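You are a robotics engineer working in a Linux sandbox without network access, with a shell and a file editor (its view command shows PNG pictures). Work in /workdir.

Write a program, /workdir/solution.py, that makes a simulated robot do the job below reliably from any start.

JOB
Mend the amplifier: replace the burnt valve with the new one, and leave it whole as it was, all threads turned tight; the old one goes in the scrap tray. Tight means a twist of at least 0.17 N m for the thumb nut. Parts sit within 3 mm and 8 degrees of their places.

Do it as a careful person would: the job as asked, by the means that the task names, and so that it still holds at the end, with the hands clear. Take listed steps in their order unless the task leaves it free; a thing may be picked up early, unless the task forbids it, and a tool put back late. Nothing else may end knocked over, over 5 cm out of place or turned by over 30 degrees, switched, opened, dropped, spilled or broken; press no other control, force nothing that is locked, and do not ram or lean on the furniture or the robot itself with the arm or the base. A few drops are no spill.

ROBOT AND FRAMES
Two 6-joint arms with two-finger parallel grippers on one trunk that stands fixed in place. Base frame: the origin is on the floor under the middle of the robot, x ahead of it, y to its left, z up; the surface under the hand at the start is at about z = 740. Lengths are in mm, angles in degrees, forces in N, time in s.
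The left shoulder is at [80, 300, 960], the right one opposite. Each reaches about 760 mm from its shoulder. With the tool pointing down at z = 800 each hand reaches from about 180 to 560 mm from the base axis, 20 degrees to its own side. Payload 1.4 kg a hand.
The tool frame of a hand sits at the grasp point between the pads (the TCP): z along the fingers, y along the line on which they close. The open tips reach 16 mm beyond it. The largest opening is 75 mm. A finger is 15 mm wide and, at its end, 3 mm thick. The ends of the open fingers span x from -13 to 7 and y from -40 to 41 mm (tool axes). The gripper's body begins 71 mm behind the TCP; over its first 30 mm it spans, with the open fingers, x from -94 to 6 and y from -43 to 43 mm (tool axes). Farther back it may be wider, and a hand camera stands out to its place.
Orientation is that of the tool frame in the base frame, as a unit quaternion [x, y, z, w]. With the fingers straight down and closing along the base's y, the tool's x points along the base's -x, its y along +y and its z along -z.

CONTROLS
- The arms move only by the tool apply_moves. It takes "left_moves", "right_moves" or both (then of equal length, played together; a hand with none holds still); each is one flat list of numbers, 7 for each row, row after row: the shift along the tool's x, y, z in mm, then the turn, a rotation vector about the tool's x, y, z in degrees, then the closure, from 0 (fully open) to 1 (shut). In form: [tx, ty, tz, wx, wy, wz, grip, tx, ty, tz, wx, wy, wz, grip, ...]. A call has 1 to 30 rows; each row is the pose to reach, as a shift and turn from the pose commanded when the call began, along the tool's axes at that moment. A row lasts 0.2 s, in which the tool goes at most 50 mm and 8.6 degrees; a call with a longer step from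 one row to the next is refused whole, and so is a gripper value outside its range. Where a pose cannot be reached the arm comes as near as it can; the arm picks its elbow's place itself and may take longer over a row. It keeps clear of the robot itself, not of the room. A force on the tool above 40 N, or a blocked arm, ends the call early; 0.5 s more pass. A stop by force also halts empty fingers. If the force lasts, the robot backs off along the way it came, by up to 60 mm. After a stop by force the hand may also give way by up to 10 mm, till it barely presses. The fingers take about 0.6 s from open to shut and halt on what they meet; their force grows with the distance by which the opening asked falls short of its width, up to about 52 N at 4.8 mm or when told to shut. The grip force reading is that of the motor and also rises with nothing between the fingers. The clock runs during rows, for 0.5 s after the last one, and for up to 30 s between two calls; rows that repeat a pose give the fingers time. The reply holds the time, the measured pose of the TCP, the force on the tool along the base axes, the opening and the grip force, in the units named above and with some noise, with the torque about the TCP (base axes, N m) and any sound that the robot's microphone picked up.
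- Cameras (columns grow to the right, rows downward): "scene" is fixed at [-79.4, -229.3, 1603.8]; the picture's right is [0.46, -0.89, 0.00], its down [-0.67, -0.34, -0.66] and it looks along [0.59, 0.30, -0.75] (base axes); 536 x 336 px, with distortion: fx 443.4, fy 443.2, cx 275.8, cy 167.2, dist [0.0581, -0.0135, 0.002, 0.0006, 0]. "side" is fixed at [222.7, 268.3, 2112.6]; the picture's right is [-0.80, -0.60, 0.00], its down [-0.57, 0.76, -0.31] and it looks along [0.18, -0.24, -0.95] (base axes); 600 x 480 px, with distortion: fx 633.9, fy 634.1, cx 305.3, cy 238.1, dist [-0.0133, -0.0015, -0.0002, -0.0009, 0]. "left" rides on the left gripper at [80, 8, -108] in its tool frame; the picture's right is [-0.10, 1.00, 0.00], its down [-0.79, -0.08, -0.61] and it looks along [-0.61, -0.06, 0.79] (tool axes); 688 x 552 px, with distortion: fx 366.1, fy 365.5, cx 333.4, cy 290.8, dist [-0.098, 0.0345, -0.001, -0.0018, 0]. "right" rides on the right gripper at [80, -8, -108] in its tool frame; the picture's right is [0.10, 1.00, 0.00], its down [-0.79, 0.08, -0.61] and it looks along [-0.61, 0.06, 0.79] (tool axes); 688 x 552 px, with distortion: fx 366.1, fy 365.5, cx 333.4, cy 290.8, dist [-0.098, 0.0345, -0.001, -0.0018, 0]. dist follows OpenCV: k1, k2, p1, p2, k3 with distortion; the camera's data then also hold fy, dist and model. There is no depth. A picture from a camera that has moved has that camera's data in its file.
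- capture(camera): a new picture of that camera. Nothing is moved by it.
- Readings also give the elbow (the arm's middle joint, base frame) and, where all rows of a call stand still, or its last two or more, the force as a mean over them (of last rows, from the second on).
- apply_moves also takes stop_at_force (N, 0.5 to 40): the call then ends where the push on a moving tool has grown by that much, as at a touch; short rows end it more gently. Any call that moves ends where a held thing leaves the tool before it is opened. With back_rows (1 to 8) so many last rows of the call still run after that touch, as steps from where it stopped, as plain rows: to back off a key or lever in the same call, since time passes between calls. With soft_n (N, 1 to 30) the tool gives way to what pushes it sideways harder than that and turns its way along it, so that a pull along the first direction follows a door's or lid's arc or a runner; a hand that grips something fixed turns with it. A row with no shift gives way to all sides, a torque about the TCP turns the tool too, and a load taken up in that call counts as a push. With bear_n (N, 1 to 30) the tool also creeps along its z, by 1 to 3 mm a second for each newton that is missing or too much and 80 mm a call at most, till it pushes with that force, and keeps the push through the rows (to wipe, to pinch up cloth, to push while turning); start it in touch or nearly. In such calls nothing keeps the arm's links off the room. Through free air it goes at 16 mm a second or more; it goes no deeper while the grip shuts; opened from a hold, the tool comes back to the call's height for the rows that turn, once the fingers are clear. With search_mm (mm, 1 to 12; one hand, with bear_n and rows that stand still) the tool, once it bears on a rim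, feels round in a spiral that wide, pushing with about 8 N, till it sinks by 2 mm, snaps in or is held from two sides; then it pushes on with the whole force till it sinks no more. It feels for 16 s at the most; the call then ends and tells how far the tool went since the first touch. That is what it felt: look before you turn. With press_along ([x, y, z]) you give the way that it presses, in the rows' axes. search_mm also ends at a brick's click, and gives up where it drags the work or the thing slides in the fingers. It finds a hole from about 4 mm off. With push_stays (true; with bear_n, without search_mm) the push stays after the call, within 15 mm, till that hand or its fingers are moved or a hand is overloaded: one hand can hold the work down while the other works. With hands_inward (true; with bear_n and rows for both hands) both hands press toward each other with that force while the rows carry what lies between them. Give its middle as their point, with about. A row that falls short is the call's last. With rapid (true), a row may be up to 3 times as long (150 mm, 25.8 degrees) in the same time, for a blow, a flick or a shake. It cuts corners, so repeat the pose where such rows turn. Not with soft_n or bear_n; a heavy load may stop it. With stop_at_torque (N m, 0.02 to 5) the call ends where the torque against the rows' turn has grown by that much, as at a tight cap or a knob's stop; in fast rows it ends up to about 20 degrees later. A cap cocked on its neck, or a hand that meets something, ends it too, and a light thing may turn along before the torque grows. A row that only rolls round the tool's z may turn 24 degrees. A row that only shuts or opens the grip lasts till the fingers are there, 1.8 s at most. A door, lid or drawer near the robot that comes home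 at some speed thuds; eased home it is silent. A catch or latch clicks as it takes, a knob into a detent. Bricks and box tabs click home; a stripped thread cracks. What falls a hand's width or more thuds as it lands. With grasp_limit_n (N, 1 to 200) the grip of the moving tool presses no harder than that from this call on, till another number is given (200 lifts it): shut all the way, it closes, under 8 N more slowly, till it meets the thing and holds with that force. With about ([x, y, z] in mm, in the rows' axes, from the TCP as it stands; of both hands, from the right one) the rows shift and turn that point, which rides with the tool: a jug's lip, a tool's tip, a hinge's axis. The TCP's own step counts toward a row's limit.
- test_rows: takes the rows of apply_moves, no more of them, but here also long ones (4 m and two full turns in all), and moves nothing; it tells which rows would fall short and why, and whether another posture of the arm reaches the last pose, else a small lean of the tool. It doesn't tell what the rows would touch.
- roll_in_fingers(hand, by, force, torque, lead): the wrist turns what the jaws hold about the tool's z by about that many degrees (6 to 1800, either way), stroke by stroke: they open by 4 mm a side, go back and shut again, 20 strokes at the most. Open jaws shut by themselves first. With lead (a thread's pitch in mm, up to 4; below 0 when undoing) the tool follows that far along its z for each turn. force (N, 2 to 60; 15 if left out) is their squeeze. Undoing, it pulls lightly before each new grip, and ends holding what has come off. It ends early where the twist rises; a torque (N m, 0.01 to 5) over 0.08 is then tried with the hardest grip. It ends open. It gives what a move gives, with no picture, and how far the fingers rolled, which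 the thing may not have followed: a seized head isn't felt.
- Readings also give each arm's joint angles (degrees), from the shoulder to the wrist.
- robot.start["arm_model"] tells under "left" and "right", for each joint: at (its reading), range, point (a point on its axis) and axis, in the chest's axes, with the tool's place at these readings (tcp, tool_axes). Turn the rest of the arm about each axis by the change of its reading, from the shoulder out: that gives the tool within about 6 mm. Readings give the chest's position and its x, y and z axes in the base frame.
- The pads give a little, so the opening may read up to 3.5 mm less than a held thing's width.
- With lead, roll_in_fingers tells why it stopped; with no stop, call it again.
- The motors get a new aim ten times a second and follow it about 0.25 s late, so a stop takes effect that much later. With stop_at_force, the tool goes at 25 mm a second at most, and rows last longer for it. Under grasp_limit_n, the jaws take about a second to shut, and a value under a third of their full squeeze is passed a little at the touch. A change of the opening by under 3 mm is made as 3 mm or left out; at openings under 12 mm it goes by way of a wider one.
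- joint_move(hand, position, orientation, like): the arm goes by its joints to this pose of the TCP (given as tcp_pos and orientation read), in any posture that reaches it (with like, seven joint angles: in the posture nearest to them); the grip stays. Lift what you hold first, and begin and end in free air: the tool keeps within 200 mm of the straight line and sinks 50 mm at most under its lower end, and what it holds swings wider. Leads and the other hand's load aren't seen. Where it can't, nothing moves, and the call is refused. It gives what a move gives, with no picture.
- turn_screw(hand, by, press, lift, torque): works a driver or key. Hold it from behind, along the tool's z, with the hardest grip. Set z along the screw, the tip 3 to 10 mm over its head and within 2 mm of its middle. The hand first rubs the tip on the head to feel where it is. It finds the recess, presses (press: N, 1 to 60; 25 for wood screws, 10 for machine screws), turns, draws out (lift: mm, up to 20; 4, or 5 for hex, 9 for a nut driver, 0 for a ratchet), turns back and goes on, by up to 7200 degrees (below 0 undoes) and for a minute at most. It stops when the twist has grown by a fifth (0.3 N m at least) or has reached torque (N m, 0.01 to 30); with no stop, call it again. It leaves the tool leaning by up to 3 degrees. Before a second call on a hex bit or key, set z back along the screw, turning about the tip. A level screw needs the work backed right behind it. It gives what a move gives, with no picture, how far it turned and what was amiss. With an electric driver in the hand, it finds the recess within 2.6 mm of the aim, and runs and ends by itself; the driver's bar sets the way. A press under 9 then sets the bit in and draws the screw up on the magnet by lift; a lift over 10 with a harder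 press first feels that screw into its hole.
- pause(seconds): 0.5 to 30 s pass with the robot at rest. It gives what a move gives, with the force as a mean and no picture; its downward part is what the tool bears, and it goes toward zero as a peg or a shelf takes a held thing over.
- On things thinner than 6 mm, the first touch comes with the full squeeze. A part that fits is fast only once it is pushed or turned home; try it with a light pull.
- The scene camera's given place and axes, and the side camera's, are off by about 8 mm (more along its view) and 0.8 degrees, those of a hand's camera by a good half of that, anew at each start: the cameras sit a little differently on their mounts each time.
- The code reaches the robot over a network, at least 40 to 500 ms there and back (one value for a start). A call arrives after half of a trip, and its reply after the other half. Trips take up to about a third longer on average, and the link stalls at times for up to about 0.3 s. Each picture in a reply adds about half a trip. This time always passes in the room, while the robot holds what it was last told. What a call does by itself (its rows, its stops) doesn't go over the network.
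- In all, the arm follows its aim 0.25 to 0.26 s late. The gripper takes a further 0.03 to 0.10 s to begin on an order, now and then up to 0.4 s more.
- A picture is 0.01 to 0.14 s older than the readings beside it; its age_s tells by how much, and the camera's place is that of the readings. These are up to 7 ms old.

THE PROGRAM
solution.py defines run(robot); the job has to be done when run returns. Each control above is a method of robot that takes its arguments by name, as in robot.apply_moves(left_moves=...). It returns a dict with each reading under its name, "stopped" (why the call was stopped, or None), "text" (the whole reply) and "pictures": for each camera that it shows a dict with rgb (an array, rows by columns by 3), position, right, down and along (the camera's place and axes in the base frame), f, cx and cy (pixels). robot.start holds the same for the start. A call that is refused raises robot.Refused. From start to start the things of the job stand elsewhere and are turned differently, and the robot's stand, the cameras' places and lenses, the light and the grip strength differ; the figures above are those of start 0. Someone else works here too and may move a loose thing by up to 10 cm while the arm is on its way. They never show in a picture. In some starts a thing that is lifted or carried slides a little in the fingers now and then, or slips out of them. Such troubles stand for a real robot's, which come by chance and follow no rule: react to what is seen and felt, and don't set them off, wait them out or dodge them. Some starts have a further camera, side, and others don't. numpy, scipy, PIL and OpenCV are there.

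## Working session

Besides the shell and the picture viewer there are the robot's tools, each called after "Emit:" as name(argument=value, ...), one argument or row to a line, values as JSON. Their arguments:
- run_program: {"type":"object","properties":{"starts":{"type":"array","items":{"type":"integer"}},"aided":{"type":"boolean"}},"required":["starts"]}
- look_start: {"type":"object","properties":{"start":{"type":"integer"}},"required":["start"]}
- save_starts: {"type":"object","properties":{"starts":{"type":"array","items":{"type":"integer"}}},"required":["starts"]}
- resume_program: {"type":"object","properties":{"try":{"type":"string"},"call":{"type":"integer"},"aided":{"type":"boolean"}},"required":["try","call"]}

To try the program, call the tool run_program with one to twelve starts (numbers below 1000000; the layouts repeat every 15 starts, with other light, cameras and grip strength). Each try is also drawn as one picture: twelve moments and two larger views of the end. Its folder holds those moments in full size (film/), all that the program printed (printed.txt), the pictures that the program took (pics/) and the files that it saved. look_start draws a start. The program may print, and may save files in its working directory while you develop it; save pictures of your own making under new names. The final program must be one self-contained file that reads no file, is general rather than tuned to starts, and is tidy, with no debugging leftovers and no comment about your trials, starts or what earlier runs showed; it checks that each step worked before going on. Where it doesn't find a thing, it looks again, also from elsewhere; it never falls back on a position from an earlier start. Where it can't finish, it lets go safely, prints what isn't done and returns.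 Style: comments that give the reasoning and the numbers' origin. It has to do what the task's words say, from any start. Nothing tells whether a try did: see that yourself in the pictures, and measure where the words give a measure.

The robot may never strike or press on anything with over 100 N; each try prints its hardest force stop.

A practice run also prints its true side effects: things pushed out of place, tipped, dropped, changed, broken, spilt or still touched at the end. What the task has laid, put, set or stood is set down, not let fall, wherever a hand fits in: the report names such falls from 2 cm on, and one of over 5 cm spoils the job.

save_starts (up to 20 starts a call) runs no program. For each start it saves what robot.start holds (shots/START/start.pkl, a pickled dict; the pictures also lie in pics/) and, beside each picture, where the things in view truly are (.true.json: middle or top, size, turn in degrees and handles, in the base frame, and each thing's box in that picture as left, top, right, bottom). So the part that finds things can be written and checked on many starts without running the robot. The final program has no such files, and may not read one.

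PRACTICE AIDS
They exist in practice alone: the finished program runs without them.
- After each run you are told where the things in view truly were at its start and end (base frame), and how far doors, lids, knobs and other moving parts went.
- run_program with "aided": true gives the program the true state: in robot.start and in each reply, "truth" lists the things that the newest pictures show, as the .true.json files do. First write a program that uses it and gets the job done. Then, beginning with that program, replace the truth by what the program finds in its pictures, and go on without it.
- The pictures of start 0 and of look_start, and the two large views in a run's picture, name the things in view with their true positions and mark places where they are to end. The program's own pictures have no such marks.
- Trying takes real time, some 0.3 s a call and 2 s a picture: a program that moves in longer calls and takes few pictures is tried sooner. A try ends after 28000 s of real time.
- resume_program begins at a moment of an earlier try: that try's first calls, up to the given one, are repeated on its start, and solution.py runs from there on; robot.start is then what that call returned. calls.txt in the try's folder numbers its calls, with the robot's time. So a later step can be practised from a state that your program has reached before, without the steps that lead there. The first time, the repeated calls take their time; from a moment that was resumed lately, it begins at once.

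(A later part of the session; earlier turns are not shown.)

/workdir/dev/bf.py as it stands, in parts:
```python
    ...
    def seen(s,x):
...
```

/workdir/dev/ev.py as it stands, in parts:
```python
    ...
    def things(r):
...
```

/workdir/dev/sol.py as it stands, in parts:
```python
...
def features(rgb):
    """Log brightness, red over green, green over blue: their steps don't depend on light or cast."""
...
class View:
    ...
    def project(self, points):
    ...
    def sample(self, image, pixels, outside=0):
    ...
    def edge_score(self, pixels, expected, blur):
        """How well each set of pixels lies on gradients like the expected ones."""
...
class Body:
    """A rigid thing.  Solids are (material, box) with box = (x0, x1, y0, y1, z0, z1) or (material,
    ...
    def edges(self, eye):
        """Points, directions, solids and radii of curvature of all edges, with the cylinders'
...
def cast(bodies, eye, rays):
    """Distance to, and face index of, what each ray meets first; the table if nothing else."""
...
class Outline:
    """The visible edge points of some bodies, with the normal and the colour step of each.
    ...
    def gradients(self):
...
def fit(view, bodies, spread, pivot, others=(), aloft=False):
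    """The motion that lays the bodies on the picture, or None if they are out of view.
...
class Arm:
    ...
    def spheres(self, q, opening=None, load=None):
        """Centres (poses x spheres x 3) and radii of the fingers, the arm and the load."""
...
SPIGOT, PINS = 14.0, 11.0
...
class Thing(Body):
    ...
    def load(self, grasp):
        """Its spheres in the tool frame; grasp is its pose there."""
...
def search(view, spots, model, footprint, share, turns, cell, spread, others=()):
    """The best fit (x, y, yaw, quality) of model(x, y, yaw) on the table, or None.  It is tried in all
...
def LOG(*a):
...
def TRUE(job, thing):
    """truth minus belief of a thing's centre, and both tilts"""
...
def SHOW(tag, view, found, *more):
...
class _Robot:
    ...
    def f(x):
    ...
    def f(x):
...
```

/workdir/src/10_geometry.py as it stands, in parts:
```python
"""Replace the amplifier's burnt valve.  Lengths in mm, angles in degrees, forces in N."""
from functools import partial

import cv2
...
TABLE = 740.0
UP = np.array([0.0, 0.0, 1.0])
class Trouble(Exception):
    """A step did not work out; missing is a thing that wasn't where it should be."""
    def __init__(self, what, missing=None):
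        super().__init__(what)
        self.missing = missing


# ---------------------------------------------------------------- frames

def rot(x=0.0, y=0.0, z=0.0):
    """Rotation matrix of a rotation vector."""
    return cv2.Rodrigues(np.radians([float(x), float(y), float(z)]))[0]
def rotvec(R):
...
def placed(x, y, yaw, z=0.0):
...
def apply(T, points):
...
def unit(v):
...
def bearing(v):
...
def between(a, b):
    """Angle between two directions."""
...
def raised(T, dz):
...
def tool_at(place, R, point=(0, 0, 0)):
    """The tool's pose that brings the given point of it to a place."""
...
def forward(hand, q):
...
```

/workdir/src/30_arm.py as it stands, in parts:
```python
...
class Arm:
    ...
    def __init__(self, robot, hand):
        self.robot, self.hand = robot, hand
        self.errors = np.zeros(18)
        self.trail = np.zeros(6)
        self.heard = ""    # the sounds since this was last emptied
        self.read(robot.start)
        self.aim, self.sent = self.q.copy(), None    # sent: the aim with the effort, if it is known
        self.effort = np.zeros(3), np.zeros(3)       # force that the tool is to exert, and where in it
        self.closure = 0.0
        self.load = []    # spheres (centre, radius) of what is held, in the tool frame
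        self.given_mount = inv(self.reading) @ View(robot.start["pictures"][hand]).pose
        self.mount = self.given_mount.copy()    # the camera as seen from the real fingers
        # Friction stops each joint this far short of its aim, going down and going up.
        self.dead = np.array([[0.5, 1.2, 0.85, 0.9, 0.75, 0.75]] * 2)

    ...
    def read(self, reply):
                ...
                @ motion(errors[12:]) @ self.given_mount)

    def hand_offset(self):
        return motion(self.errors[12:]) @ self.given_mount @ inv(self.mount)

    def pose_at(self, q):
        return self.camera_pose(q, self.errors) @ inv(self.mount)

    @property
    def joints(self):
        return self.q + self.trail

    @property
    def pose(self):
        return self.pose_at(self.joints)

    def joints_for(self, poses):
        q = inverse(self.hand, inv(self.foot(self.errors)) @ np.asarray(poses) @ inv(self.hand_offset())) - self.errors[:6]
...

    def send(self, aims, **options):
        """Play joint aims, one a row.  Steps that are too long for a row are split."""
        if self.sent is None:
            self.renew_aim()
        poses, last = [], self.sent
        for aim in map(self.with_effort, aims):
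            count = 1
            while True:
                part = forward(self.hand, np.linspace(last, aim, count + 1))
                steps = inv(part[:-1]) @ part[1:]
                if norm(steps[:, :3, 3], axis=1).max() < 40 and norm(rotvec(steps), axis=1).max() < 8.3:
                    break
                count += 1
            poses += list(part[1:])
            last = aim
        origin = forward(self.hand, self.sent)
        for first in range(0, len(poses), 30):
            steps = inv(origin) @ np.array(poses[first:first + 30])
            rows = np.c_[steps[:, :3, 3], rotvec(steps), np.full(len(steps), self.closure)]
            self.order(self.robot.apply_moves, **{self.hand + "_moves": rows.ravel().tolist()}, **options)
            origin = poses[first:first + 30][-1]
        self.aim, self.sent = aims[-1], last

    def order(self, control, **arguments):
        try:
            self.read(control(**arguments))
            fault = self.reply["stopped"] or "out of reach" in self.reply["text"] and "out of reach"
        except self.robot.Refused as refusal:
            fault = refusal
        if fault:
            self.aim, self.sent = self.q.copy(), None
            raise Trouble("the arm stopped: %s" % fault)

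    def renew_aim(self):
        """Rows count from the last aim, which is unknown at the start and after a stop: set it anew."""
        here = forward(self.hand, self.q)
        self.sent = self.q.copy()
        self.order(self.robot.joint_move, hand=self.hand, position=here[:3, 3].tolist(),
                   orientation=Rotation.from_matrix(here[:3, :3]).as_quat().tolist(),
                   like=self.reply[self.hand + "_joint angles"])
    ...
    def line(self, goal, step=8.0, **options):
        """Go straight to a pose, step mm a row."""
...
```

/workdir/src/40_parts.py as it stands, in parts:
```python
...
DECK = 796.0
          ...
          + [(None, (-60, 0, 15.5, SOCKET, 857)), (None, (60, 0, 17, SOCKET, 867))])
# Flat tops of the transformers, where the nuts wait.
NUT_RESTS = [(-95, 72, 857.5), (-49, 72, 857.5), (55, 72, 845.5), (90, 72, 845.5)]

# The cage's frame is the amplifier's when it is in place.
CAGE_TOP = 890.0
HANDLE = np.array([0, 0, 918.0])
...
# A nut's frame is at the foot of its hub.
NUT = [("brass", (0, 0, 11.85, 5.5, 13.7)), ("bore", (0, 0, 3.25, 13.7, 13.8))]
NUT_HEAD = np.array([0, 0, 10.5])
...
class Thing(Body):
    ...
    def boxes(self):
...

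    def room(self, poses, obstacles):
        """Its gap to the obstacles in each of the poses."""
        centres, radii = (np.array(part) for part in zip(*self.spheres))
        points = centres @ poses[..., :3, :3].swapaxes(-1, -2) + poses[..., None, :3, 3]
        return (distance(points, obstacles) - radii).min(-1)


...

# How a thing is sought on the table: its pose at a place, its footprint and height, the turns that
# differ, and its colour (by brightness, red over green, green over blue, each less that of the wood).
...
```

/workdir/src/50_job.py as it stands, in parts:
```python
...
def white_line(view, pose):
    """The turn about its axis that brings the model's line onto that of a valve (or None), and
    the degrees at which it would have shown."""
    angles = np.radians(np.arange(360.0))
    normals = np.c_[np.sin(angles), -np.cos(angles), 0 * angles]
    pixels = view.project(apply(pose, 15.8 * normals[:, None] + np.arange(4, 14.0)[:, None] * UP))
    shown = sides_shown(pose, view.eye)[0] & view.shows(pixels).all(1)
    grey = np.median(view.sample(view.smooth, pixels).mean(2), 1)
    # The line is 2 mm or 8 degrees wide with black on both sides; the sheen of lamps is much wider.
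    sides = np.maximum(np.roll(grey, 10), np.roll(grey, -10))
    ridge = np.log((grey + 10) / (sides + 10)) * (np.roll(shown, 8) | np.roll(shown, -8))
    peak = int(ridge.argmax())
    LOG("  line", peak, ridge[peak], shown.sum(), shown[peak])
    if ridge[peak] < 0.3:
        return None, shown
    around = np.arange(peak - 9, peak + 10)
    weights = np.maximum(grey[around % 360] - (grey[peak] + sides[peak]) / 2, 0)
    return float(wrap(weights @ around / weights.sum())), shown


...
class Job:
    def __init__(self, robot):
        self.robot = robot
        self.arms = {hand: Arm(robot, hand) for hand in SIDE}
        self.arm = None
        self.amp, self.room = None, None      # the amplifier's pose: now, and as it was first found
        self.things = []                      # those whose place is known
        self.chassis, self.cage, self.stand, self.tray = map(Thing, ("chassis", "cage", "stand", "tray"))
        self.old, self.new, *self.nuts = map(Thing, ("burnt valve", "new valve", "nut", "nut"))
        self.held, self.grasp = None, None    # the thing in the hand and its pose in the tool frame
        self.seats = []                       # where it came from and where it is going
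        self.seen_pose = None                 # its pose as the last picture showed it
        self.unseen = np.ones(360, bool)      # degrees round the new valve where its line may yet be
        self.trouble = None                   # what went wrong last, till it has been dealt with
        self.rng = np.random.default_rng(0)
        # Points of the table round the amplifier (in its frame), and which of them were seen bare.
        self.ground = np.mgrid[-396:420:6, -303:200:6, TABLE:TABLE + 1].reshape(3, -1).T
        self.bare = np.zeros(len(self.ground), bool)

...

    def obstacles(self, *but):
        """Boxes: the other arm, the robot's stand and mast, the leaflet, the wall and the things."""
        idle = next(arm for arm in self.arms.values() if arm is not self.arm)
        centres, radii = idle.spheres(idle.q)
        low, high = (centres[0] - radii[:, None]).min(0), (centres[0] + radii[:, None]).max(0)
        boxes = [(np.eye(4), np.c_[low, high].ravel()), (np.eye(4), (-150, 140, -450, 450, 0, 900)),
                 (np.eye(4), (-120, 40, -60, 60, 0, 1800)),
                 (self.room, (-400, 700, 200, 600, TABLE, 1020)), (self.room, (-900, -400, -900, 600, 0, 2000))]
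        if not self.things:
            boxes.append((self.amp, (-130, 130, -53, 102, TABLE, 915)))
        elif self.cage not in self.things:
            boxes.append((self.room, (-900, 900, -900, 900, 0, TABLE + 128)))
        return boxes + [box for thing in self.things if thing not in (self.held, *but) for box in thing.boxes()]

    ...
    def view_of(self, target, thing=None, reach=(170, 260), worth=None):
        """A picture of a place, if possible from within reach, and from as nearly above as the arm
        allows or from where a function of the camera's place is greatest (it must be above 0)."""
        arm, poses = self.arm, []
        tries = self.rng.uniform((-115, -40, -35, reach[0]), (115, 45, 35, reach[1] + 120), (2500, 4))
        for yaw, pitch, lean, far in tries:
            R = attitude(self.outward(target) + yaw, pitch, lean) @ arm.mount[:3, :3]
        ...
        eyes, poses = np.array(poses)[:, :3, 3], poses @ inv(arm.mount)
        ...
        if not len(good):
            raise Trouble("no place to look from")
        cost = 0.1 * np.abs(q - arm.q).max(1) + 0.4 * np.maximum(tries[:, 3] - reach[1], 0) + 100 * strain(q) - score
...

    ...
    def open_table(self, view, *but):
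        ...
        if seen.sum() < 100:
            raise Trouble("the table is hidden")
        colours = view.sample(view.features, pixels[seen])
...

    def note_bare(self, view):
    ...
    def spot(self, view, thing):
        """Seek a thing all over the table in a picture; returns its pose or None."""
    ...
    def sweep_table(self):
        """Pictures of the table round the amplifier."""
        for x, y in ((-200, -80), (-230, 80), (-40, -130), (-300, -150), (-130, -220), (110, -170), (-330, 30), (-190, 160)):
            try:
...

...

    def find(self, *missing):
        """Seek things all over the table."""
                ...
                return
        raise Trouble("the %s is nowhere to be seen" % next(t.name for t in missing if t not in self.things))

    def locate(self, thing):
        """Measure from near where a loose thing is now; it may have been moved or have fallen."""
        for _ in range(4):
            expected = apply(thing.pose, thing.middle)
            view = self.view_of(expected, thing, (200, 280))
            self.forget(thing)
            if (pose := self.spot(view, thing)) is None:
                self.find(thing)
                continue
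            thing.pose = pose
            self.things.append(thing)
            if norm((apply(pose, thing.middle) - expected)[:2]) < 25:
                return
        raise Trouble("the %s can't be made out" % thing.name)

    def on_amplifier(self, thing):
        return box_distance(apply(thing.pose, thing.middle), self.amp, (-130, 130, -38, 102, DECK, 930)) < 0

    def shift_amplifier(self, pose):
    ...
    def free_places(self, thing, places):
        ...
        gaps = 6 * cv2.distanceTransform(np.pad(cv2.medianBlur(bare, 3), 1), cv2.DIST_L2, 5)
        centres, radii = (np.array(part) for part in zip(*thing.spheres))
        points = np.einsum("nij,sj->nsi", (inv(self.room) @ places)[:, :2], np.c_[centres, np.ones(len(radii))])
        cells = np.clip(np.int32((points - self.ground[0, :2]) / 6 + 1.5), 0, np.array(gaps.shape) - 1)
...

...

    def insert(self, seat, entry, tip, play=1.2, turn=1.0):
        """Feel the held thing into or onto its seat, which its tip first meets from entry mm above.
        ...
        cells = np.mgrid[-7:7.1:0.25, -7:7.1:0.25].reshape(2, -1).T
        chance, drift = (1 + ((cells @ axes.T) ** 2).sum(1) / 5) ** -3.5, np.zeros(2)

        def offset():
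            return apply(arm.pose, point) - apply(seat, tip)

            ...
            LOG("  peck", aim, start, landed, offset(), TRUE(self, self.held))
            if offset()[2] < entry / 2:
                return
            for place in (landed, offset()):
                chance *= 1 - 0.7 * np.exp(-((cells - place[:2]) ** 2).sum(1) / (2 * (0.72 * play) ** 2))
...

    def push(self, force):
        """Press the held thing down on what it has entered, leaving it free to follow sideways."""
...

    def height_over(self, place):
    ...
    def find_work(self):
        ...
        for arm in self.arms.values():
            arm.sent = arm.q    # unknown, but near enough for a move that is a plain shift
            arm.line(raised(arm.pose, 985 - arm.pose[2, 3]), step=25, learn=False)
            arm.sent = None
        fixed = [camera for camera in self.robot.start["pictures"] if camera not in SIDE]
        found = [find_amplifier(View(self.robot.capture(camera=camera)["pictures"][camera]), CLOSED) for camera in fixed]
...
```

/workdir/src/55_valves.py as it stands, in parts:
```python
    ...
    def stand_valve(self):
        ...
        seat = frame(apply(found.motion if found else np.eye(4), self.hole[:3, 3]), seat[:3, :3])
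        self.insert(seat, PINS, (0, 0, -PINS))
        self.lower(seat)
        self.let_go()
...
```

```bash
cd /workdir
grep -l "left the tool" runs/*/log.txt; grep -h "left the tool" runs/*/log.txt | grep TEXT | cut -c1-120; for d in runs/03*; do echo -n "$(basename $d):$(grep STEP $d/log.txt | tail -1 | awk '{print $4}') "; done; echo
cat > /tmp/a.py <<'E'
import pickle,sys,numpy as np
for run,n in (("036_start19",239),("036_start22",264),("036_start26",727)):
    L=pickle.load(open(f"/workdir/runs/{run}/log.pkl","rb"))["log"]
    print(run)
    for i in range(n-3,n+3):
        e=L[i];r=e["r"]
        if "refused" in r: print(i+1,e["name"],r);continue
        h="left" if "19" in run else "right"
        t=[(t["name"],t.get("centre"),t.get("tilt")) for t in r.get("truth",[]) if ("cage" in t["name"] and "26" not in run) or ("nut" in t["name"] and "26" in run)]
        print(i+1,e["name"],r.get("time"),r.get(h+"_tcp_pos"),r.get(h+"_opening"),r.get(h+"_grasp_force"),r.get(h+"_contact_force"),r.get("heard"),t)
    print([(t["name"],t.get("centre"),t.get("tilt")) for t in [e for e in L if "truth" in e["r"]][-1]["r"]["truth"] if "nut" in t["name"]])
E
python3 /tmp/a.py
```

```text
runs/032_start1/log.txt
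runs/036_start19/log.txt
runs/036_start22/log.txt
runs/036_start26/log.txt
[277 733s]   TEXT apply_moves ['stopped in row 11 (right hand): the held thing left the tool; the commanded pose is now 
[239 635s]   TEXT apply_moves ['stopped in row 7 (left hand): the held thing left the tool; the commanded pose is now th
[264 666s]   TEXT apply_moves ['stopped in row 6 (right hand): the held thing left the tool; the commanded pose is now t
[727 1366s]   TEXT apply_moves ['stopped in row 5 (right hand): the held thing left the tool; the commanded pose is now 
030_start0:8 030_start12:12 030_start2:3 030_start4:8 030_start5:10 030_start9:7 031_start0:12 031_start1:12 031_start10:1 031_start11:12 031_start2:2 031_start3:12 031_start4:1 031_start5:1 031_start6:12 031_start7:12 031_start8:12 031_start9:1 032_start0:8 032_start1:8 032_start11:8 032_start3:8 032_start7:8 032_start8:12 033_start11:3 034_start11:3 035_start1:3 036_start15:12 036_start16:12 036_start18:12 036_start19:6 036_start22:6 036_start26:10 
036_start19
237 apply_moves 631.7 [470.8, 228.2, 920.7] 32.2 0.2 [-0.3, -0.1, 2.0] None [('valve cage', [471.0, 230.0, 860.0], 0)]
238 apply_moves 632.8 [471.1, 228.9, 920.9] 9.6 50.0 [-2.3, 0.3, 0.1] None [('valve cage', [471.0, 230.0, 860.0], 0)]
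239 apply_moves 634.9 [479.5, 228.1, 977.5] 0.0 34.9 [0.1, -0.6, -2.1] None [('valve cage', [470.0, 230.0, 860.0], 0)]
240 joint_move 635.8 [478.6, 228.4, 976.5] 0.0 35.7 [-0.7, -0.5, 0.3] None [('valve cage', [470.0, 230.0, 860.0], 0)]
241 apply_moves 636.8 [478.6, 228.1, 976.6] 0.0 35.1 [-0.8, 0.9, -1.2] None [('valve cage', [470.0, 230.0, 860.0], 0)]
242 apply_moves 637.8 [478.6, 228.0, 976.7] 35.9 0.0 [-1.7, 0.4, -0.3] None [('valve cage', [470.0, 230.0, 860.0], 0)]
[('thumb nut', [540.0, 326.0, 865.0], 0), ('thumb nut', [540.0, 142.0, 853.0], 0)]
036_start22
262 apply_moves 663.0 [423.2, -169.2, 924.4] 31.7 0.1 [0.5, -0.2, 1.7] None [('valve cage', [425.0, -171.0, 860.0], 0)]
263 apply_moves 664.0 [423.6, -169.8, 924.6] 9.5 50.2 [-1.1, -0.5, -0.2] None [('valve cage', [425.0, -171.0, 860.0], 0)]
264 apply_moves 665.9 [433.2, -167.3, 975.8] 0.0 38.4 [0.2, 0.3, -1.9] None [('valve cage', [425.0, -171.0, 860.0], 0)]
265 joint_move 666.8 [431.8, -168.3, 974.7] 0.0 38.8 [-0.1, -0.1, -0.4] None [('valve cage', [425.0, -171.0, 860.0], 0)]
266 apply_moves 667.6 [431.8, -168.1, 974.7] 0.0 39.0 [-1.1, -0.6, -1.1] None [('valve cage', [425.0, -171.0, 860.0], 0)]
267 apply_moves 668.8 [431.7, -167.8, 974.8] 36.0 0.1 [-0.8, 0.6, -1.5] None [('valve cage', [425.0, -171.0, 860.0], 0)]
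[('thumb nut', [511.0, -183.0, 865.0], 0), ('thumb nut', [538.0, -154.0, 865.0], 0)]
036_start26
725 apply_moves 1361.6 [537.3, -150.0, 888.0] 22.6 32.5 [-0.9, 0.0, -0.1] None [('thumb nut', [509.0, -184.0, 865.0], 0), ('thumb nut', [537.0, -157.0, 865.0], 0)]
726 apply_moves 1363.4 [537.1, -151.9, 909.9] 22.6 33.1 [-1.2, 0.1, -3.8] None [('thumb nut', [509.0, -184.0, 865.0], 0), ('thumb nut', [536.0, -157.0, 885.0], 1)]
727 apply_moves 1365.5 [423.2, -207.2, 971.9] 0.0 42.2 [-1.0, -0.5, -0.5] None [('thumb nut', [509.0, -184.0, 865.0], 0), ('thumb nut', [453.0, -205.0, 805.0], 18)]
728 joint_move 1366.3 [423.5, -206.5, 971.7] 0.0 42.2 [-0.9, 0.3, 0.6] None [('thumb nut', [509.0, -184.0, 865.0], 0), ('thumb nut', [453.0, -205.0, 805.0], 18)]
729 apply_moves 1367.1 [423.6, -206.6, 971.6] 0.0 42.1 [-3.0, 0.1, -1.3] None [('thumb nut', [509.0, -184.0, 865.0], 0), ('thumb nut', [453.0, -205.0, 805.0], 18)]
730 apply_moves 1368.0 [423.6, -206.5, 971.8] 36.0 0.0 [0.2, -0.4, 0.1] None [('thumb nut', [509.0, -184.0, 865.0], 0), ('thumb nut', [453.0, -205.0, 805.0], 18)]
[('thumb nut', [509.0, -184.0, 865.0], 0), ('thumb nut', [453.0, -205.0, 805.0], 18)]
```

```bash
cd /workdir; grep -h "EVENT moved" runs/03[0-9]*/log.txt | cut -c1-150 | head -20; grep -c "EVENT moved" runs/03[0-9]*/log.txt | grep -v ":0"; grep -h TROUBLE runs/036*/log.txt runs/032*/log.txt| cut -c1-140 | grep -v nowhere; cat dev/mc.py dev/lay.py dev/st.py dev/ed.py
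```

```text
[384 898s] EVENT moved new valve [510.8 -23.9 792. ] [504.8 -30.9 794. ] -172.0 -173.0 since 382 hand [ 587. -102.  841.]
[388 904s] EVENT moved new valve [504.8 -30.9 795. ] [511.8 -23.9 792. ] -173.0 -172.0 since 387 hand [577. -99. 877.]
runs/032_start11/log.txt:2
[239 635s] TROUBLE the arm stopped: stopped in row 7 (left hand): the held thing left the tool; the commanded pose is now the measured one [
[264 666s] TROUBLE the arm stopped: stopped in row 6 (right hand): the held thing left the tool; the commanded pose is now the measured one 
[478 973s] TROUBLE the new valve doesn't go in ['fit_valve', 'insert']
[654 1250s] TROUBLE the new valve doesn't go in ['fit_valve', 'insert']
[727 1366s] TROUBLE the arm stopped: stopped in row 5 (right hand): the held thing left the tool; the commanded pose is now the measured one
[338 750s] TROUBLE the new valve is not where it should be ['fit_valve', 'pick_standing_valve', 'find_line']
[343 757s] TROUBLE no place to look from ['fit_valve', 'stand_valve', 'pick_lying_valve', 'locate', 'view_of']
[346 762s] TROUBLE no place to look from ['fit_valve', 'stand_valve', 'pick_lying_valve', 'locate', 'view_of']
[349 765s] TROUBLE no place to look from ['fit_valve', 'stand_valve', 'pick_lying_valve', 'locate', 'view_of']
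[351 767s] TROUBLE no place to look from ['fit_valve', 'stand_valve', 'pick_lying_valve', 'locate', 'view_of']
[353 768s] TROUBLE no place to look from ['fit_valve', 'stand_valve', 'pick_lying_valve', 'locate', 'view_of']
[277 733s] TROUBLE the arm stopped: stopped in row 11 (right hand): the held thing left the tool; the commanded pose is now the measured one
[309 800s] TROUBLE the new valve is not where it should be ['fit_valve', 'pick_standing_valve', 'find_line']
[326 831s] TROUBLE no place to look from ['fit_valve', 'stand_valve', 'pick_lying_valve', 'locate', 'view_of']
[329 837s] TROUBLE no place to look from ['fit_valve', 'stand_valve', 'pick_lying_valve', 'locate', 'view_of']
[382 947s] TROUBLE the new valve can't be made out ['fit_valve', 'stand_valve', 'pick_lying_valve', 'locate']
[387 957s] TROUBLE no place to look from ['fit_valve', 'stand_valve', 'pick_lying_valve', 'locate', 'view_of']
[390 963s] TROUBLE no place to look from ['fit_valve', 'stand_valve', 'pick_lying_valve', 'locate', 'view_of']
[318 766s] TROUBLE the new valve is not where it should be ['fit_valve', 'pick_standing_valve', 'find_line']
[402 931s] TROUBLE the new valve can't be made out ['fit_valve', 'stand_valve', 'pick_lying_valve', 'locate']
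[274 700s] TROUBLE the new valve is not where it should be ['fit_valve', 'pick_standing_valve', 'find_line']
[325 809s] TROUBLE the new valve can't be made out ['fit_valve', 'stand_valve', 'pick_lying_valve', 'locate']
[366 900s] TROUBLE the new valve can't be made out ['fit_valve', 'stand_valve', 'pick_lying_valve', 'locate']
[382 935s] TROUBLE no grip on the new valve ['fit_valve', 'stand_valve', 'pick_lying_valve', 'lay_out_valve']
[412 999s] TROUBLE the new valve can't be made out ['fit_valve', 'stand_valve', 'pick_lying_valve', 'locate']
[448 1073s] TROUBLE the new valve can't be made out ['fit_valve', 'stand_valve', 'pick_lying_valve', 'locate']
[394 977s] TROUBLE the new valve is not where it should be ['fit_valve', 'pick_standing_valve', 'find_line']
[436 1069s] TROUBLE the new valve is not where it should be ['fit_valve', 'stand_valve', 'pick_lying_valve', 'lay_out_valve', 'pick', 'confi
[475 1148s] TROUBLE no place to look from ['fit_valve', 'stand_valve', 'pick_lying_valve', 'locate', 'view_of']
[478 1154s] TROUBLE no place to look from ['fit_valve', 'stand_valve', 'pick_lying_valve', 'locate', 'view_of']
[481 1158s] TROUBLE no place to look from ['fit_valve', 'stand_valve', 'pick_lying_valve', 'locate', 'view_of']
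[438 1067s] TROUBLE the fingers missed a nut ['replace_nut', 'screw_down', 'grip_nut']
"""planning success for random places of the lying valve"""
import sys,os,pickle,time;sys.path.insert(0,'/workdir/dev');os.chdir('/workdir/off');import sol
from lay import *
sol.LOG=lambda*a:0
class Got(Exception): pass
rng=np.random.default_rng(int(sys.argv[1]));bad=[];n=0;T=[]
for s in map(int,sys.argv[2:]):
    job,th=layout(s);job.room=job.amp;job.bare[:]=(job.ground[:,0]<140)&(job.ground[:,1]<100)&(job.ground[:,1]>-260)&(job.ground[:,0]>-330);v=job.new;p0=apply(v.pose,v.middle)
    job.note_bare=lambda v:0;job.view_of=lambda*a,**k:0;job.rise=lambda*a:0;job.check_grasp=lambda:0
    def pick(t,h,f): job.grasp=inv(h)
    job.pick=pick;job.set_down=lambda p:setattr(v,'pose',lying(*apply(p,v.middle)[:2],bearing(p[:2,2])))
    for k in range(5):
        while True:
            pose=v.pose if k==0 else lying(*(p0+heading(rng.uniform(0,360))*rng.uniform(30,100))[:2],rng.uniform(0,360))
            if k==0 or v.room(pose[None],job.obstacles(v))[0]>0: break
        v.pose=pose;t=time.time();res='never'
        try:
            for i in range(4):
                if job.upending_hold()[0]>.3: res=i;break
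                job.lay_out_valve()
        except Trouble as e: res=str(e)[:8]
        T.append(res)
        if not isinstance(res,int): print(s,k,res,apply(inv(job.amp),apply(pose,v.middle))[:2].round(),round(wrap(bearing(pose[:2,2])-bearing(job.amp[:2,0]))),apply(pose,v.middle)[:2].round(),round(time.time()-t))
print(T)
from sol import *
import pickle,json,glob,time
class Fake:
    def __init__(s,st): s.start=st
def layout(s,stage='closed'):
    st=pickle.load(open(f'/workdir/shots/{s}/start.pkl','rb'))
    th={}
    for f in glob.glob(f'/workdir/shots/{s}/pics/*.true.json'):
        for t in json.load(open(f))['things']: th[t['name']]=t
    c=th['valve cage'];job=Job(Fake(st));job.amp=amp=placed(*c['centre'][:2],c['yaw'])
    job.arm=min(job.arms.values(), key=lambda arm: norm(shoulder(arm.hand)[:2] - job.amp[:2, 3]))
    for a in job.arms.values(): a.q=a.joints_for(raised(a.pose,985-a.pose[2,3]))
    n=th['new valve'];t=th.get('scrap tray',th.get('amp scrap'))
    job.chassis=Thing('chassis',amp);job.cage=Thing('cage',amp);job.stand=Thing('stand',amp@placed(-181,-23,0))
    job.new=Thing('new valve',lying(*n['centre'][:2],n['yaw']+82));job.old=Thing('burnt valve',raised(amp,SOCKET))
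    job.tray=Thing('tray',placed(*t.get('centre',t.get('top'))[:2],t['yaw']))
    job.nuts=[Thing("nut", amp @ frame((side * STUD_X, 0, CAGE_TOP))) for side in (1, -1)]
    job.things=[job.chassis,job.stand,job.new,job.old,job.tray]+([job.cage]+job.nuts if stage=='closed' else [])
    return job,th
"""load(RUN,K) -> job restored from a checkpoint (offline)"""
import sys,pickle,os
sys.path.insert(0,'/workdir/dev')
os.makedirs('/workdir/off',exist_ok=True); os.chdir('/workdir/off')
import sol
from sol import *
def load(run,k):
    r=sol._Robot(None,run); job=Job(r)
    st=pickle.load(open('/workdir/runs/%s/state_%s.pkl'%(run,k),'rb')); sol._thaw(job,st); sol._W['job']=job
    sol._W['truth']=r.old['log'][st['n']-1]['r'].get('truth')
    sol.LOG=lambda *a: print(*a)
    return job
def sub(f,a,b,n=1):
    f='/workdir/'+(f if '/' in f else 'src/'+f);s=open(f).read();assert s.count(a)==n,(f,a,s.count(a));open(f,'w').write(s.replace(a,b))
def cut(f,a,b,new):
    f='/workdir/'+(f if '/' in f else 'src/'+f);s=open(f).read();assert s.count(a)==1,(f,a,s.count(a));i=s.index(a);j=s.index(b,i+1) if b else len(s);open(f,'w').write(s[:i]+new+s[j:])
```

```bash
cd /workdir; grep -h " line " runs/03[0-9]*/log.txt | grep -v noted | awk '{print $4,$5,$6,$7}' | sort -k2 -n | awk '$2>0.15' | tr '\n' ';'; echo; grep -h "line noted" runs/03[0-9]*/log.txt | awk '{print $NF}' | tr '\n' ' '
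```

```text
1238, in spot ;1238, in spot ;1277, in locate ;1277, in locate ;1913, in pick_nut ;1913, in pick_nut ;1934, in start_nut ;1934, in start_nut ;1985, in replace_nut ;1985, in replace_nut ;2134, in attempt ;2146, in run ;2288, in go ;2288, in go ;2300, in run ;no grip on the;0 0.29 116 False;350 0.36 116 False;19 0.38 0.47 ;26 0.39 116 True;7 0.57 116 True;301 0.8 0.96 ;193 1.01 116 True;338 1.1 116 True;212 1.25 116 True;0 1.33 116 True;32 1.36 116 True;351 1.39 1.0 ;359 1.44 116 True;0 1.48 0.86 ;1 1.49 116 True;3 1.64 116 True;
-77.1) -89.3) -128.6) -90.6) -82.8) -135.1) -35/-34 -136/-135 41/43 -137/-137 -134/-135 156/153 -89/-90 -177/-178 -135/-134 
```

```bash
cd /workdir; cp -r src /workdir/dev/src_ctx7; cat > /tmp/e.py <<'E'
import sys;sys.path.insert(0,'/workdir/dev');from ed import *
# ---- arm: aim bookkeeping
sub('30_arm.py','''        self.aim, self.sent = self.q.copy(), None    # sent: the aim with the effort, if it is known
''','''        self.aim = self.sent = self.q.copy()         # sent: the aim with the effort
        self.sure = False                            # whether that is just what the robot has
''')
cut('30_arm.py','    def send(self, aims, **options):','    @property\n    def middle','''    def send(self, aims, **options):
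        """Play joint aims, one a row.  Steps that are too long for a row are split."""
        if not self.sure:
            self.renew_aim()
        path = [self.sent]
        for aim in map(self.with_effort, aims):
            for count in itertools.count(1):
                part = np.linspace(path[-1], aim, count + 1)
                steps = inv(forward(self.hand, part[:-1])) @ forward(self.hand, part[1:])
                if norm(steps[:, :3, 3], axis=1).max() < 40 and norm(rotvec(steps), axis=1).max() < 8.3:
                    break
            path += list(part[1:])
        for first in range(1, len(path), 30):
            part = np.array(path[first:first + 30])
            steps = inv(forward(self.hand, self.sent)) @ forward(self.hand, part)
            rows = np.c_[steps[:, :3, 3], rotvec(steps), np.full(len(steps), self.closure)]
            try:
                self.read(self.robot.apply_moves(**{self.hand + "_moves": rows.ravel().tolist()}, **options))
            except self.robot.Refused as refusal:
                raise Trouble("a move was refused: %s" % refusal)
            self.sent = part[-1]
            if self.reply["stopped"] or "out of reach" in self.reply["text"]:
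                self.aim, self.sent, self.sure = self.q, self.q, False
                raise Trouble("the arm stopped: %s" % (self.reply["stopped"] or "out of reach"))
            if self.load and self.opening < 4:
                raise Trouble("the fingers are empty")
        self.aim = aims[-1]

    def renew_aim(self):
        """Rows count from the last aim, which is only roughly known at the start and after a stop, so
        set it anew.  That is refused while the hand touches something; till then the rough one will do."""
        q, here = self.q, forward(self.hand, self.q)
        with suppress(self.robot.Refused):
            self.read(self.robot.joint_move(hand=self.hand, position=here[:3, 3].tolist(),
                                            orientation=Rotation.from_matrix(here[:3, :3]).as_quat().tolist(),
                                            like=self.reply[self.hand + "_joint angles"]))
            self.sent, self.sure = q, not self.reply["stopped"]

''')
sub('10_geometry.py','from functools import partial\n','import itertools\nfrom contextlib import suppress\nfrom functools import partial\n')
sub('50_job.py','''            arm.sent = arm.q    # unknown, but near enough for a move that is a plain shift
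''','''            arm.sure = True    # the rough aim is near enough for a move that is a plain shift
''')
sub('50_job.py','            arm.sent = None\n','            arm.sure = False\n')
# ---- line
sub('50_job.py','    if ridge[peak] < 0.3:\n','    if ridge[peak] < (0.35 if shown[peak] else 0.6):\n')
# ---- key search
sub('50_job.py','def insert(self, seat, entry, tip, play=1.2, turn=1.0):','def insert(self, seat, entry, tip, play=1.2, turn=1.0, keyed=False):')
sub('50_job.py','''** -3.5, np.zeros(2)
''','''** -3.5, np.zeros(2)
        rim = entry + 2
''')
sub('50_job.py','''            if offset()[2] < entry / 2:
                return
''','''            # A keyed thing that stands a little lower than on the rim has its spigot in, but not its pins.
            rim = max(rim, offset()[2])
            if offset()[2] < entry / 2 or keyed and offset()[2] < rim - 1.8 and self.find_key(seat, entry):
                return
''')
sub('50_job.py','''    def push(self, force):''','''    def find_key(self, seat, entry):
        """Turn the pressed valve to and fro till it sinks.  Its pins go in from 4 degrees off, and
        the next pin is 45 degrees on."""
        start = self.arm.pose @ self.grasp
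        for angle in (6, -6, 12, -12, 18, -18, 0):
            self.arm.line(start @ placed(0, 0, angle, -3) @ inv(self.grasp), step=4, learn=False)
            LOG("  key", angle, self.height_over(seat), TRUE(self, self.held))
            if self.height_over(seat) < entry - 4:
                self.grasp = self.grasp @ placed(0, 0, -angle)
                return True
        return False

    def push(self, force):''')
sub('55_valves.py','''        self.insert(seat, PINS, (0, 0, -PINS))
        # It clicks''','''        self.insert(seat, PINS, (0, 0, -PINS), keyed=True)
        # It clicks''')
E
python3 /tmp/e.py; python3 build.py; cat dev/pic.py; cat dev/zz.py | head -20; ls runs/036_start26/dbg | tail -3; ls runs/036_start26 | head -5; ls runs/036_start26/state_c* | tail -3
```

```text
"""pic.py RUN call[:x0,y0,x1,y1] ... -> v/a.png (raw pictures from log.pkl, crops scaled to 620 wide)"""
import sys,pickle,cv2,numpy as np
def getpic(run,n,_c={}):
    if run not in _c:_c[run]=pickle.load(open(f'/workdir/runs/{run}/log.pkl','rb'))
    return list(_c[run]['log'][n-1]['r']['pictures'].values())[0]
if __name__=='__main__':
    ims=[];run=None
    for a in sys.argv[1:]:
        if '_start' in a: run=a;continue
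        n,*c=a.split(':');im=getpic(run,int(n))['rgb'][...,::-1]
        if c: x0,y0,x1,y1=map(int,c[0].split(','));im=im[y0:y1,x0:x1]
        im=cv2.resize(im,None,fx=620/im.shape[1],fy=620/im.shape[1],interpolation=cv2.INTER_CUBIC)
        im=cv2.LUT(im,(255*(np.arange(256)/255)**.7).astype(np.uint8));cv2.putText(im,a,(3,14),0,.5,(0,255,255));ims.append(im)
    h=max(i.shape[0] for i in ims);ims=[np.pad(i,((0,h-i.shape[0]),(0,0),(0,0))) for i in ims];c=min(3,len(ims))
    while len(ims)%c: ims.append(0*ims[0])
    cv2.imwrite('/workdir/v/a.png',np.vstack([np.hstack(ims[i:i+c]) for i in range(0,len(ims),c)]))
"""zz.py DIR[:from[-to]] ... -> v/a.png of the zoomed debug pictures"""
import sys,glob,cv2,numpy as np
ims=[]
for a in sys.argv[1:]:
    d,*r=a.split(':');d='/workdir/'+(d if d=='off' else 'runs/'+d)
    for f in sorted(glob.glob(d+'/dbg/z*.jpg')):
        n=int(f.split('/z')[-1][:4]);ok=not r
        for part in (r[0].split(',') if r else []):
            lo,*hi=part.split('-');ok|=int(lo)<=n<=int((hi or [lo])[0] or 9999)
        if ok: ims.append(cv2.imread(f))
c=4 if len(ims)<=12 else 5
if c==5: ims=[cv2.resize(i,(380,380),interpolation=cv2.INTER_AREA) for i in ims[:20]]
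c=min(c,len(ims))
while len(ims)%c: ims.append(0*ims[0])
cv2.imwrite('/workdir/v/a.png',np.vstack([np.hstack(ims[i:i+c]) for i in range(0,len(ims),c)]))
z0699_056.jpg
z0719_057.jpg
z0722_058.jpg
calls.txt
dbg
film
film.png
log.pkl
runs/036_start26/state_c732.pkl
runs/036_start26/state_c83.pkl
runs/036_start26/state_c87.pkl
```

```bash
cd /workdir; python3 dev/pic.py 036_start26 733 722 036_start22 270
```

```text
(no output)
```

View /workdir/v/a.png

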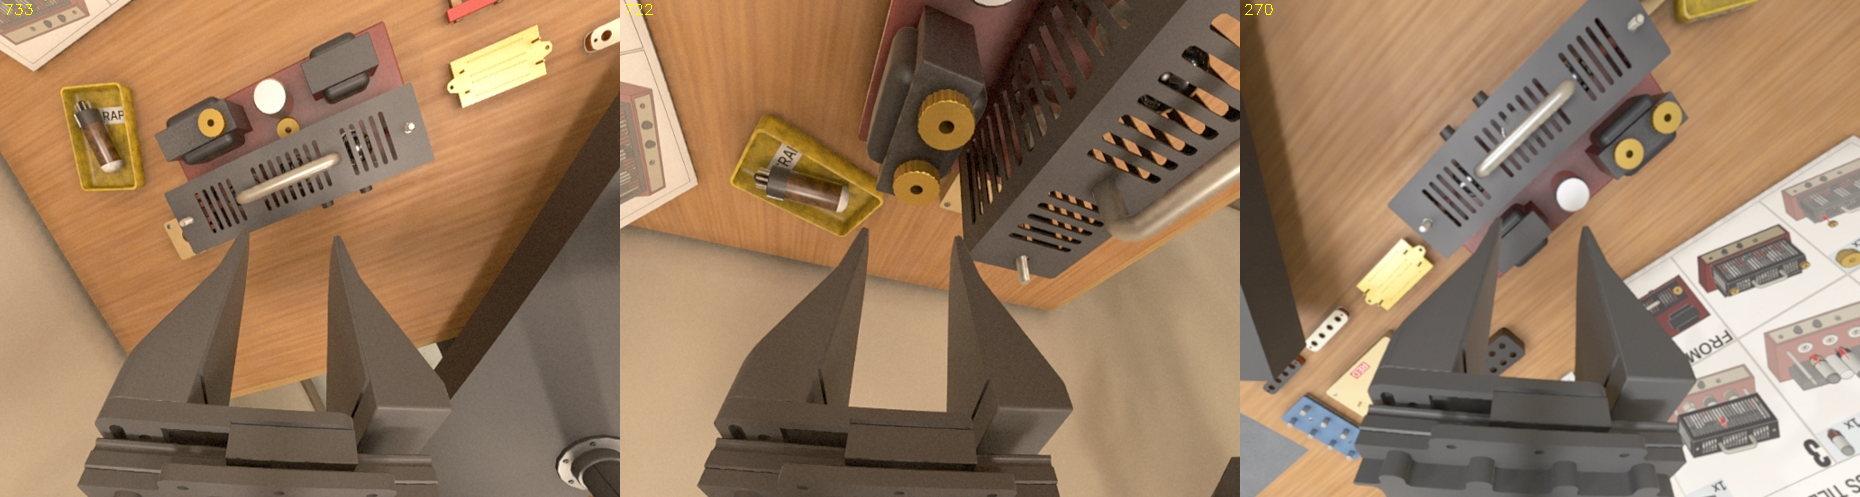

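```bash
cd /workdir; cat > src/52_fallen.py <<'E'

    # -- things that have fallen

    def odd_colours(self, view):
        """An image that is 1 where a picture's colour is not that of the known thing there, 0 where
        it is, and a half where that can't be told."""
        tint = view.features[1::3, 1::3].reshape(-1, 3).copy()
        pixels = np.mgrid[1:view.width:3, 1:view.height:3].T
        rays = view.rays(pixels)
        depth, face = cast(self.things, view.eye, rays)
        face[(view.hidden[1::3, 1::3].ravel() > 0) | ~self.over_table(view.eye + depth[:, None] * rays)] = -1
        for index in np.unique(face):
            tint[face == index] -= np.median(tint[face == index], 0)
        odd = np.where(face < 0, 0.5, np.clip(norm(tint * (0.6, 1, 1), axis=1) / 0.15 - 1.5, 0, 1))
        return cv2.resize(np.float32(odd).reshape(pixels.shape[:2]), (view.width, view.height))

    def resting_places(self, thing, target):
        """For each attitude of a thing: the places of its middle, if it is let down on the known
        things at each point of a grid round the target."""
        cell = 2 * thing.step
        inner, count = int(120 / cell), int(270 / cell)
        grid = target + cell * np.moveaxis(np.mgrid[-count:count, -count:count, :1], 0, -1)[:, :, 0]
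        sky = target + 1e5 * UP
        rays = unit(grid.reshape(-1, 3) - sky)
        height = np.float32(sky[2] + cast(self.things, sky, rays)[0] * rays[:, 2]).reshape(grid.shape[:2])
        centres, radii = thing.balls()
        width = 2 * int(0.7 * radii.min() / cell) + 1
        height = cv2.dilate(height, cv2.getStructuringElement(cv2.MORPH_ELLIPSE, (width, width)))
        corners = np.vstack([part[1] for part in thing.fixed_edges])
        i, j = (np.array(np.nonzero(self.over_table(grid[inner:-inner, inner:-inner]))) + inner)
        for R in thing.attitudes():
            offsets = (centres - thing.middle) @ R.T
            under = radii - offsets[:, 2]
            # The spheres tell what it rests on; its edges tell better how low it reaches.
            under += ((thing.middle - corners) @ R[2]).max() - under.max()
            di, dj = np.int32(np.round(offsets[:, :2].T / cell))[..., None]
            yield R, np.c_[grid[i, j, :2], (height[i + di, j + dj] + under[:, None]).max(0)]

    def guess_poses(self, view, thing, target, odd):
        """The likeliest poses of a fallen thing: those in which it covers odd colours and lies on edges."""
        centres, guesses = thing.balls()[0] - thing.middle, {True: [], False: []}
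        for R, places in self.resting_places(thing, target):
            places = places[view.sample(odd, view.project(places)) > 0.4]
            if len(places):
                places = places[view.sample(odd, view.project(places[:, None] + centres @ R.T)).mean(1) > 0.6]
            # Places that lie near each other share one outline.
            blocks = (places - target + 50) // (100, 100, 40)
            for block in np.unique(blocks, axis=0):
                near = places[(blocks == block).all(1)]
                middle = near[norm(near - near.mean(0), axis=1).argmin()]
                outline = Outline(view, [Body(thing.solids, tool_at(middle, R, thing.middle), 2 * thing.step)], self.things, 50)
                if len(outline.points) > 8:
                    score = view.edge_score(view.project(outline.points + (near - middle)[:, None]), outline.gradients(), 2)
                    pose = tool_at(near[score.argmax()], R, thing.middle)
                    guesses[thing.is_level(pose)].append((-score.max() / np.sqrt(len(outline.points)), pose))
        return [pose for level, count in ((True, 5), (False, 8))
                for _, pose in sorted(guesses[level], key=lambda guess: guess[0])[:count]]

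    def weigh(self, view, odd, thing, pose, covariance):
        """Fit a guess to a picture.  Returns how well it is borne out, and its new pose and covariance."""
        middle = apply(pose, thing.middle)
        body = Body(thing.solids, pose, thing.step)
        found = fit(view, [body], np.linalg.cholesky(covariance), middle, self.things)
        if not found:
            return 0.0, pose, covariance
        body.pose = found.motion @ pose
        # With little of the outline in view, a good match means little.
        quality = found.support / max(found.seen.sum(), 0.6 * len(Outline(view, [body], border=300).points), 12)
        inside = thing.inner_points() @ body.pose[:3, :3].T + body.pose[:3, 3]
        share = view.sample(odd, view.project(inside)).mean()
        LOG("   weigh", apply(inv(self.amp), apply(body.pose, thing.middle)).round(), round(between(body.pose[:3, 2], UP)), thing.is_level(pose), quality, share)
        SHOW("weigh", view, found)
        # A second picture is taken from another posture, which is good to a millimetre or so.
        return quality * min(share / 0.6, 1), body.pose, inv(inv(covariance) + found.information) + np.diag([1.5] * 3 + [0.1] * 3)

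    def look_for(self, thing, target):
        """Seek a fallen thing round a place, and make sure of it from a second side."""
        view = self.view_of(target, reach=(190, 270))
        odd = self.odd_colours(view)
        # Lying level is likelier than leaning on something, and it fits less readily by chance.
        guesses = [(pose, [3, 3, 1.5, 1, 1, 5], 1.15) if thing.is_level(pose) else (pose, [3, 3, 5, 7, 7, 7], 1)
                   for pose in self.guess_poses(view, thing, target, odd)]
        guesses += [(raised(seat, 6), [3, 3, 7, 3, 3, 2], 1.15) for seat in self.seats]
        first = [(odds, *self.weigh(view, odd, thing, pose, np.diag(np.square(spread, dtype=float))))
                 for pose, spread, odds in guesses]
        first = sorted([f for f in first if f[1] > thing.least and thing.room(f[2], self.obstacles(lost=False)) > -16],
                       key=lambda f: -f[0] * f[1])
        if not first:
            return None
        middle, eye = apply(first[0][2], thing.middle), view.eye

        def apart(eyes):
            rays = unit(eyes - middle)
            return np.minimum(np.degrees(np.arccos(rays @ unit(eye - middle))), 40) + 30 * rays[:, 2]

        view = self.view_of(middle, reach=(150, 230), worth=apart)
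        odd, best = self.odd_colours(view), (0, None)
        for odds, before, pose, covariance in first[:6]:
            quality, pose, _ = self.weigh(view, odd, thing, pose, covariance)
            if quality > 0.8 * thing.least and odds * (before + quality) > best[0]:
                best = odds * (before + quality), pose
        return best[1]

    def retrieve(self, thing):
        """Find a thing that has fallen or been moved, beginning where it was last."""
        self.lose(thing)
        last = apply(thing.pose, thing.middle)
        below = last - cast(self.things, last, -UP[None])[0] * UP if last[2] > TABLE else last
        places = apply(self.room, [(x, y, TABLE) for x, y in TABLE_SPOTS] + [(x, 40, DECK) for x in (-70, 70)])
        for target in [below, *places[np.argsort(norm(places - below, axis=1))]]:
            with suppress(NoView):
                if (pose := self.look_for(thing, target + 15 * UP)) is not None:
                    # The cage looks the same either way round, and is to stay as it was.
                    flipped = thing is self.cage and pose[:3, 0] @ thing.pose[:3, 0] < 0
                    thing.pose, self.lost = pose @ placed(0, 0, 180 * flipped), None
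                    LOG("  retrieved", thing.name, apply(inv(self.amp), apply(pose, thing.middle)), TRUE(self, thing))
                    return self.things.append(thing)
        raise Trouble("the %s is nowhere to be seen" % thing.name)
E
cat > /tmp/e.py <<'E'
import sys;sys.path.insert(0,'/workdir/dev');from ed import *
sub('10_geometry.py','''        self.missing = missing

''','''        self.missing = missing


class NoView(Trouble):
    """The camera can't be brought to see a place."""

''')
# ---- parts
cut('40_parts.py','# Flat tops of the transformers',"\n# The cage's frame",'')
sub('40_parts.py','''NUT = [("brass", (0, 0, 11.85, 5.5, 13.7)), ("bore", (0, 0, 3.25, 13.7, 13.8))]''',
'''NUT = [("brass", (0, 0, 11.85, 5.5, 13.7)), ("brass", (0, 0, 6.5, 0, 5.5)),
       ("bore", (0, 0, 3.25, 13.7, 13.8)), ("bore", (0, 0, 3.25, -0.1, 0))]''')
sub('40_parts.py','''    def room(self, poses, obstacles):
        """Its gap to the obstacles in each of the poses."""
        centres, radii = (np.array(part) for part in zip(*self.spheres))
''','''    def balls(self):
        """The centres and the radii of its spheres."""
        return [np.array(part) for part in zip(*self.spheres)]

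    def inner_points(self):
        centres, radii = self.balls()
        return np.vstack([centres + 0.4 * radii[:, None] * way for way in np.r_[np.eye(3), -np.eye(3)]])

    def is_level(self, pose):
        """Is it tilted so as it rests on something flat?"""
        return abs(between(pose[:3, 2], UP) - 90 * ("valve" in self.name)) < 5

    def attitudes(self):
        """How it may lie after a fall.  The cage can only roll about its length."""
        if self.name == "cage":
            yaw = bearing(self.pose[:2, 0])
            return ([rot(z=yaw + turn) for turn in range(-90, 90, 5)]
                    + [rot(z=yaw + turn) @ rot(x=roll) for turn in range(-30, 31, 10) for roll in range(15, 360, 15)])
        step = 22.5 if self.name == "nut" else 15
        return [rot(z=yaw) @ rot(y=tilt) for tilt in np.arange(0, 181, step) for yaw in np.linspace(
            0, 360, 1 + int(360 / step * np.sin(np.radians(tilt))) * (1 + (tilt == 90)), endpoint=False)]

    def room(self, poses, obstacles):
        """Its gap to the obstacles in each of the poses."""
        centres, radii = self.balls()
''')
sub('40_parts.py','''# How a thing is sought on the table:''','''# Places on the table (in the amplifier's frame) to look at, the likeliest first; and the table's
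# extent, up to the leaflet that stands behind the amplifier.
TABLE_SPOTS = [(-200, -80), (-230, 80), (-40, -130), (-300, -150), (-130, -220), (110, -170), (-330, 30), (-190, 160),
               (200, -40), (0, 150)]
TABLE_TOP = (-396, 420, -303, 200)

# How a thing is sought on the table:''')
# ---- job
sub('50_job.py','''        self.seen_pose = None  ''','''        self.lost = None                      # a thing that is being sought
        self.seen_pose = None  ''')
sub('50_job.py','''        self.ground = np.mgrid[-396:420:6, -303:200:6, TABLE:TABLE + 1].reshape(3, -1).T
''','''        self.ground = np.mgrid[slice(*TABLE_TOP[:2], 6), slice(*TABLE_TOP[2:], 6), TABLE:TABLE + 1].reshape(3, -1).T
''')
sub('50_job.py','def obstacles(self, *but):','def obstacles(self, *but, lost=True):')
sub('50_job.py','''        elif self.cage not in self.things:
            boxes.append((self.room, (-900, 900, -900, 900, 0, TABLE + 128)))
''','''        elif self.lost and lost:
            # It may be anywhere, but no higher than it was; the cage, on the valves, up to 995.
            top = np.clip(apply(self.lost.pose, HANDLE)[2] + 6, 930, 995) if self.lost is self.cage else 905
            boxes += [(self.amp, (-150, 150, -100, 102, TABLE, top)),
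                      (self.room, (-900, 900, -900, 900, 0, TABLE + (128 if self.lost is self.cage else 95)))]
''')
sub('50_job.py','''    @property
    def socket(self):''','''    def over_table(self, points):
        x, y, _ = np.moveaxis(apply(inv(self.room), points), -1, 0)
        return (TABLE_TOP[0] < x) & (x < TABLE_TOP[1]) & (TABLE_TOP[2] < y) & (y < TABLE_TOP[3])

    def on_table(self, thing):
        """Is it known to rest level on the table?"""
        centres, radii = thing.balls()
        return thing in self.things and thing.is_level(thing.pose) and (apply(thing.pose, centres)[:, 2] - radii).min() < TABLE + 4

    @property
    def socket(self):''')
sub('50_job.py','raise Trouble("no place to look from")','raise NoView("no place to look from")')
sub('50_job.py','raise Trouble("the table is hidden")','raise NoView("the table is hidden")')
cut('50_job.py','''        for x, y in ((-200, -80), (-230, 80)''','    def find(self, *missing):','''        for x, y in TABLE_SPOTS:
            with suppress(NoView):
                view = self.view_of(apply(self.room, (x, y, TABLE + 15)), reach=(240, 330))
                self.note_bare(view)
                yield view

    def forget(self, thing):
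        self.things = [other for other in self.things if other is not thing]
        self.lost = None if thing is self.lost else self.lost

    def lose(self, thing):
        self.forget(thing)
        self.lost = thing

''')
cut('50_job.py','    def locate(self, thing):','    def on_amplifier','''    def locate(self, thing):
        """Measure from near where a thing is now on the table; it may have been moved."""
        for _ in range(4):
            expected = apply(thing.pose, thing.middle)
            view = self.view_of(expected, thing, (200, 280))
            self.forget(thing)
            if (pose := self.spot(view, thing)) is None:
                if thing not in (self.stand, self.tray):
                    return self.retrieve(thing)
                self.find(thing)
                continue
            thing.pose = pose
            self.things.append(thing)
            if norm((apply(pose, thing.middle) - expected)[:2]) < 25:
                return
        raise Trouble("the %s can't be made out" % thing.name)

''')
sub('50_job.py','''        centres, radii = (np.array(part) for part in zip(*thing.spheres))
''','''        centres, radii = thing.balls()
''')
E
python3 /tmp/e.py; grep -n "CAGE_LIFT\|cage\"" src/4* src/5* | head
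```

```text
src/40_parts.py:61:    "cage": dict(solids=CAGE + SLOTS, middle=(0, 0, 880), step=3.0, least=0.25, weight=2.85, width=9.5, opening=32,
src/40_parts.py:104:        if self.name == "cage":
src/40_parts.py:139:    "cage": (lambda *place: placed(*place, TABLE - DECK), (-113, 113, -31, 31), 70, range(0, 180, 4), not_wood),
src/50_job.py:159:        self.chassis, self.cage, self.stand, self.tray = map(Thing, ("chassis", "cage", "stand", "tray"))
```

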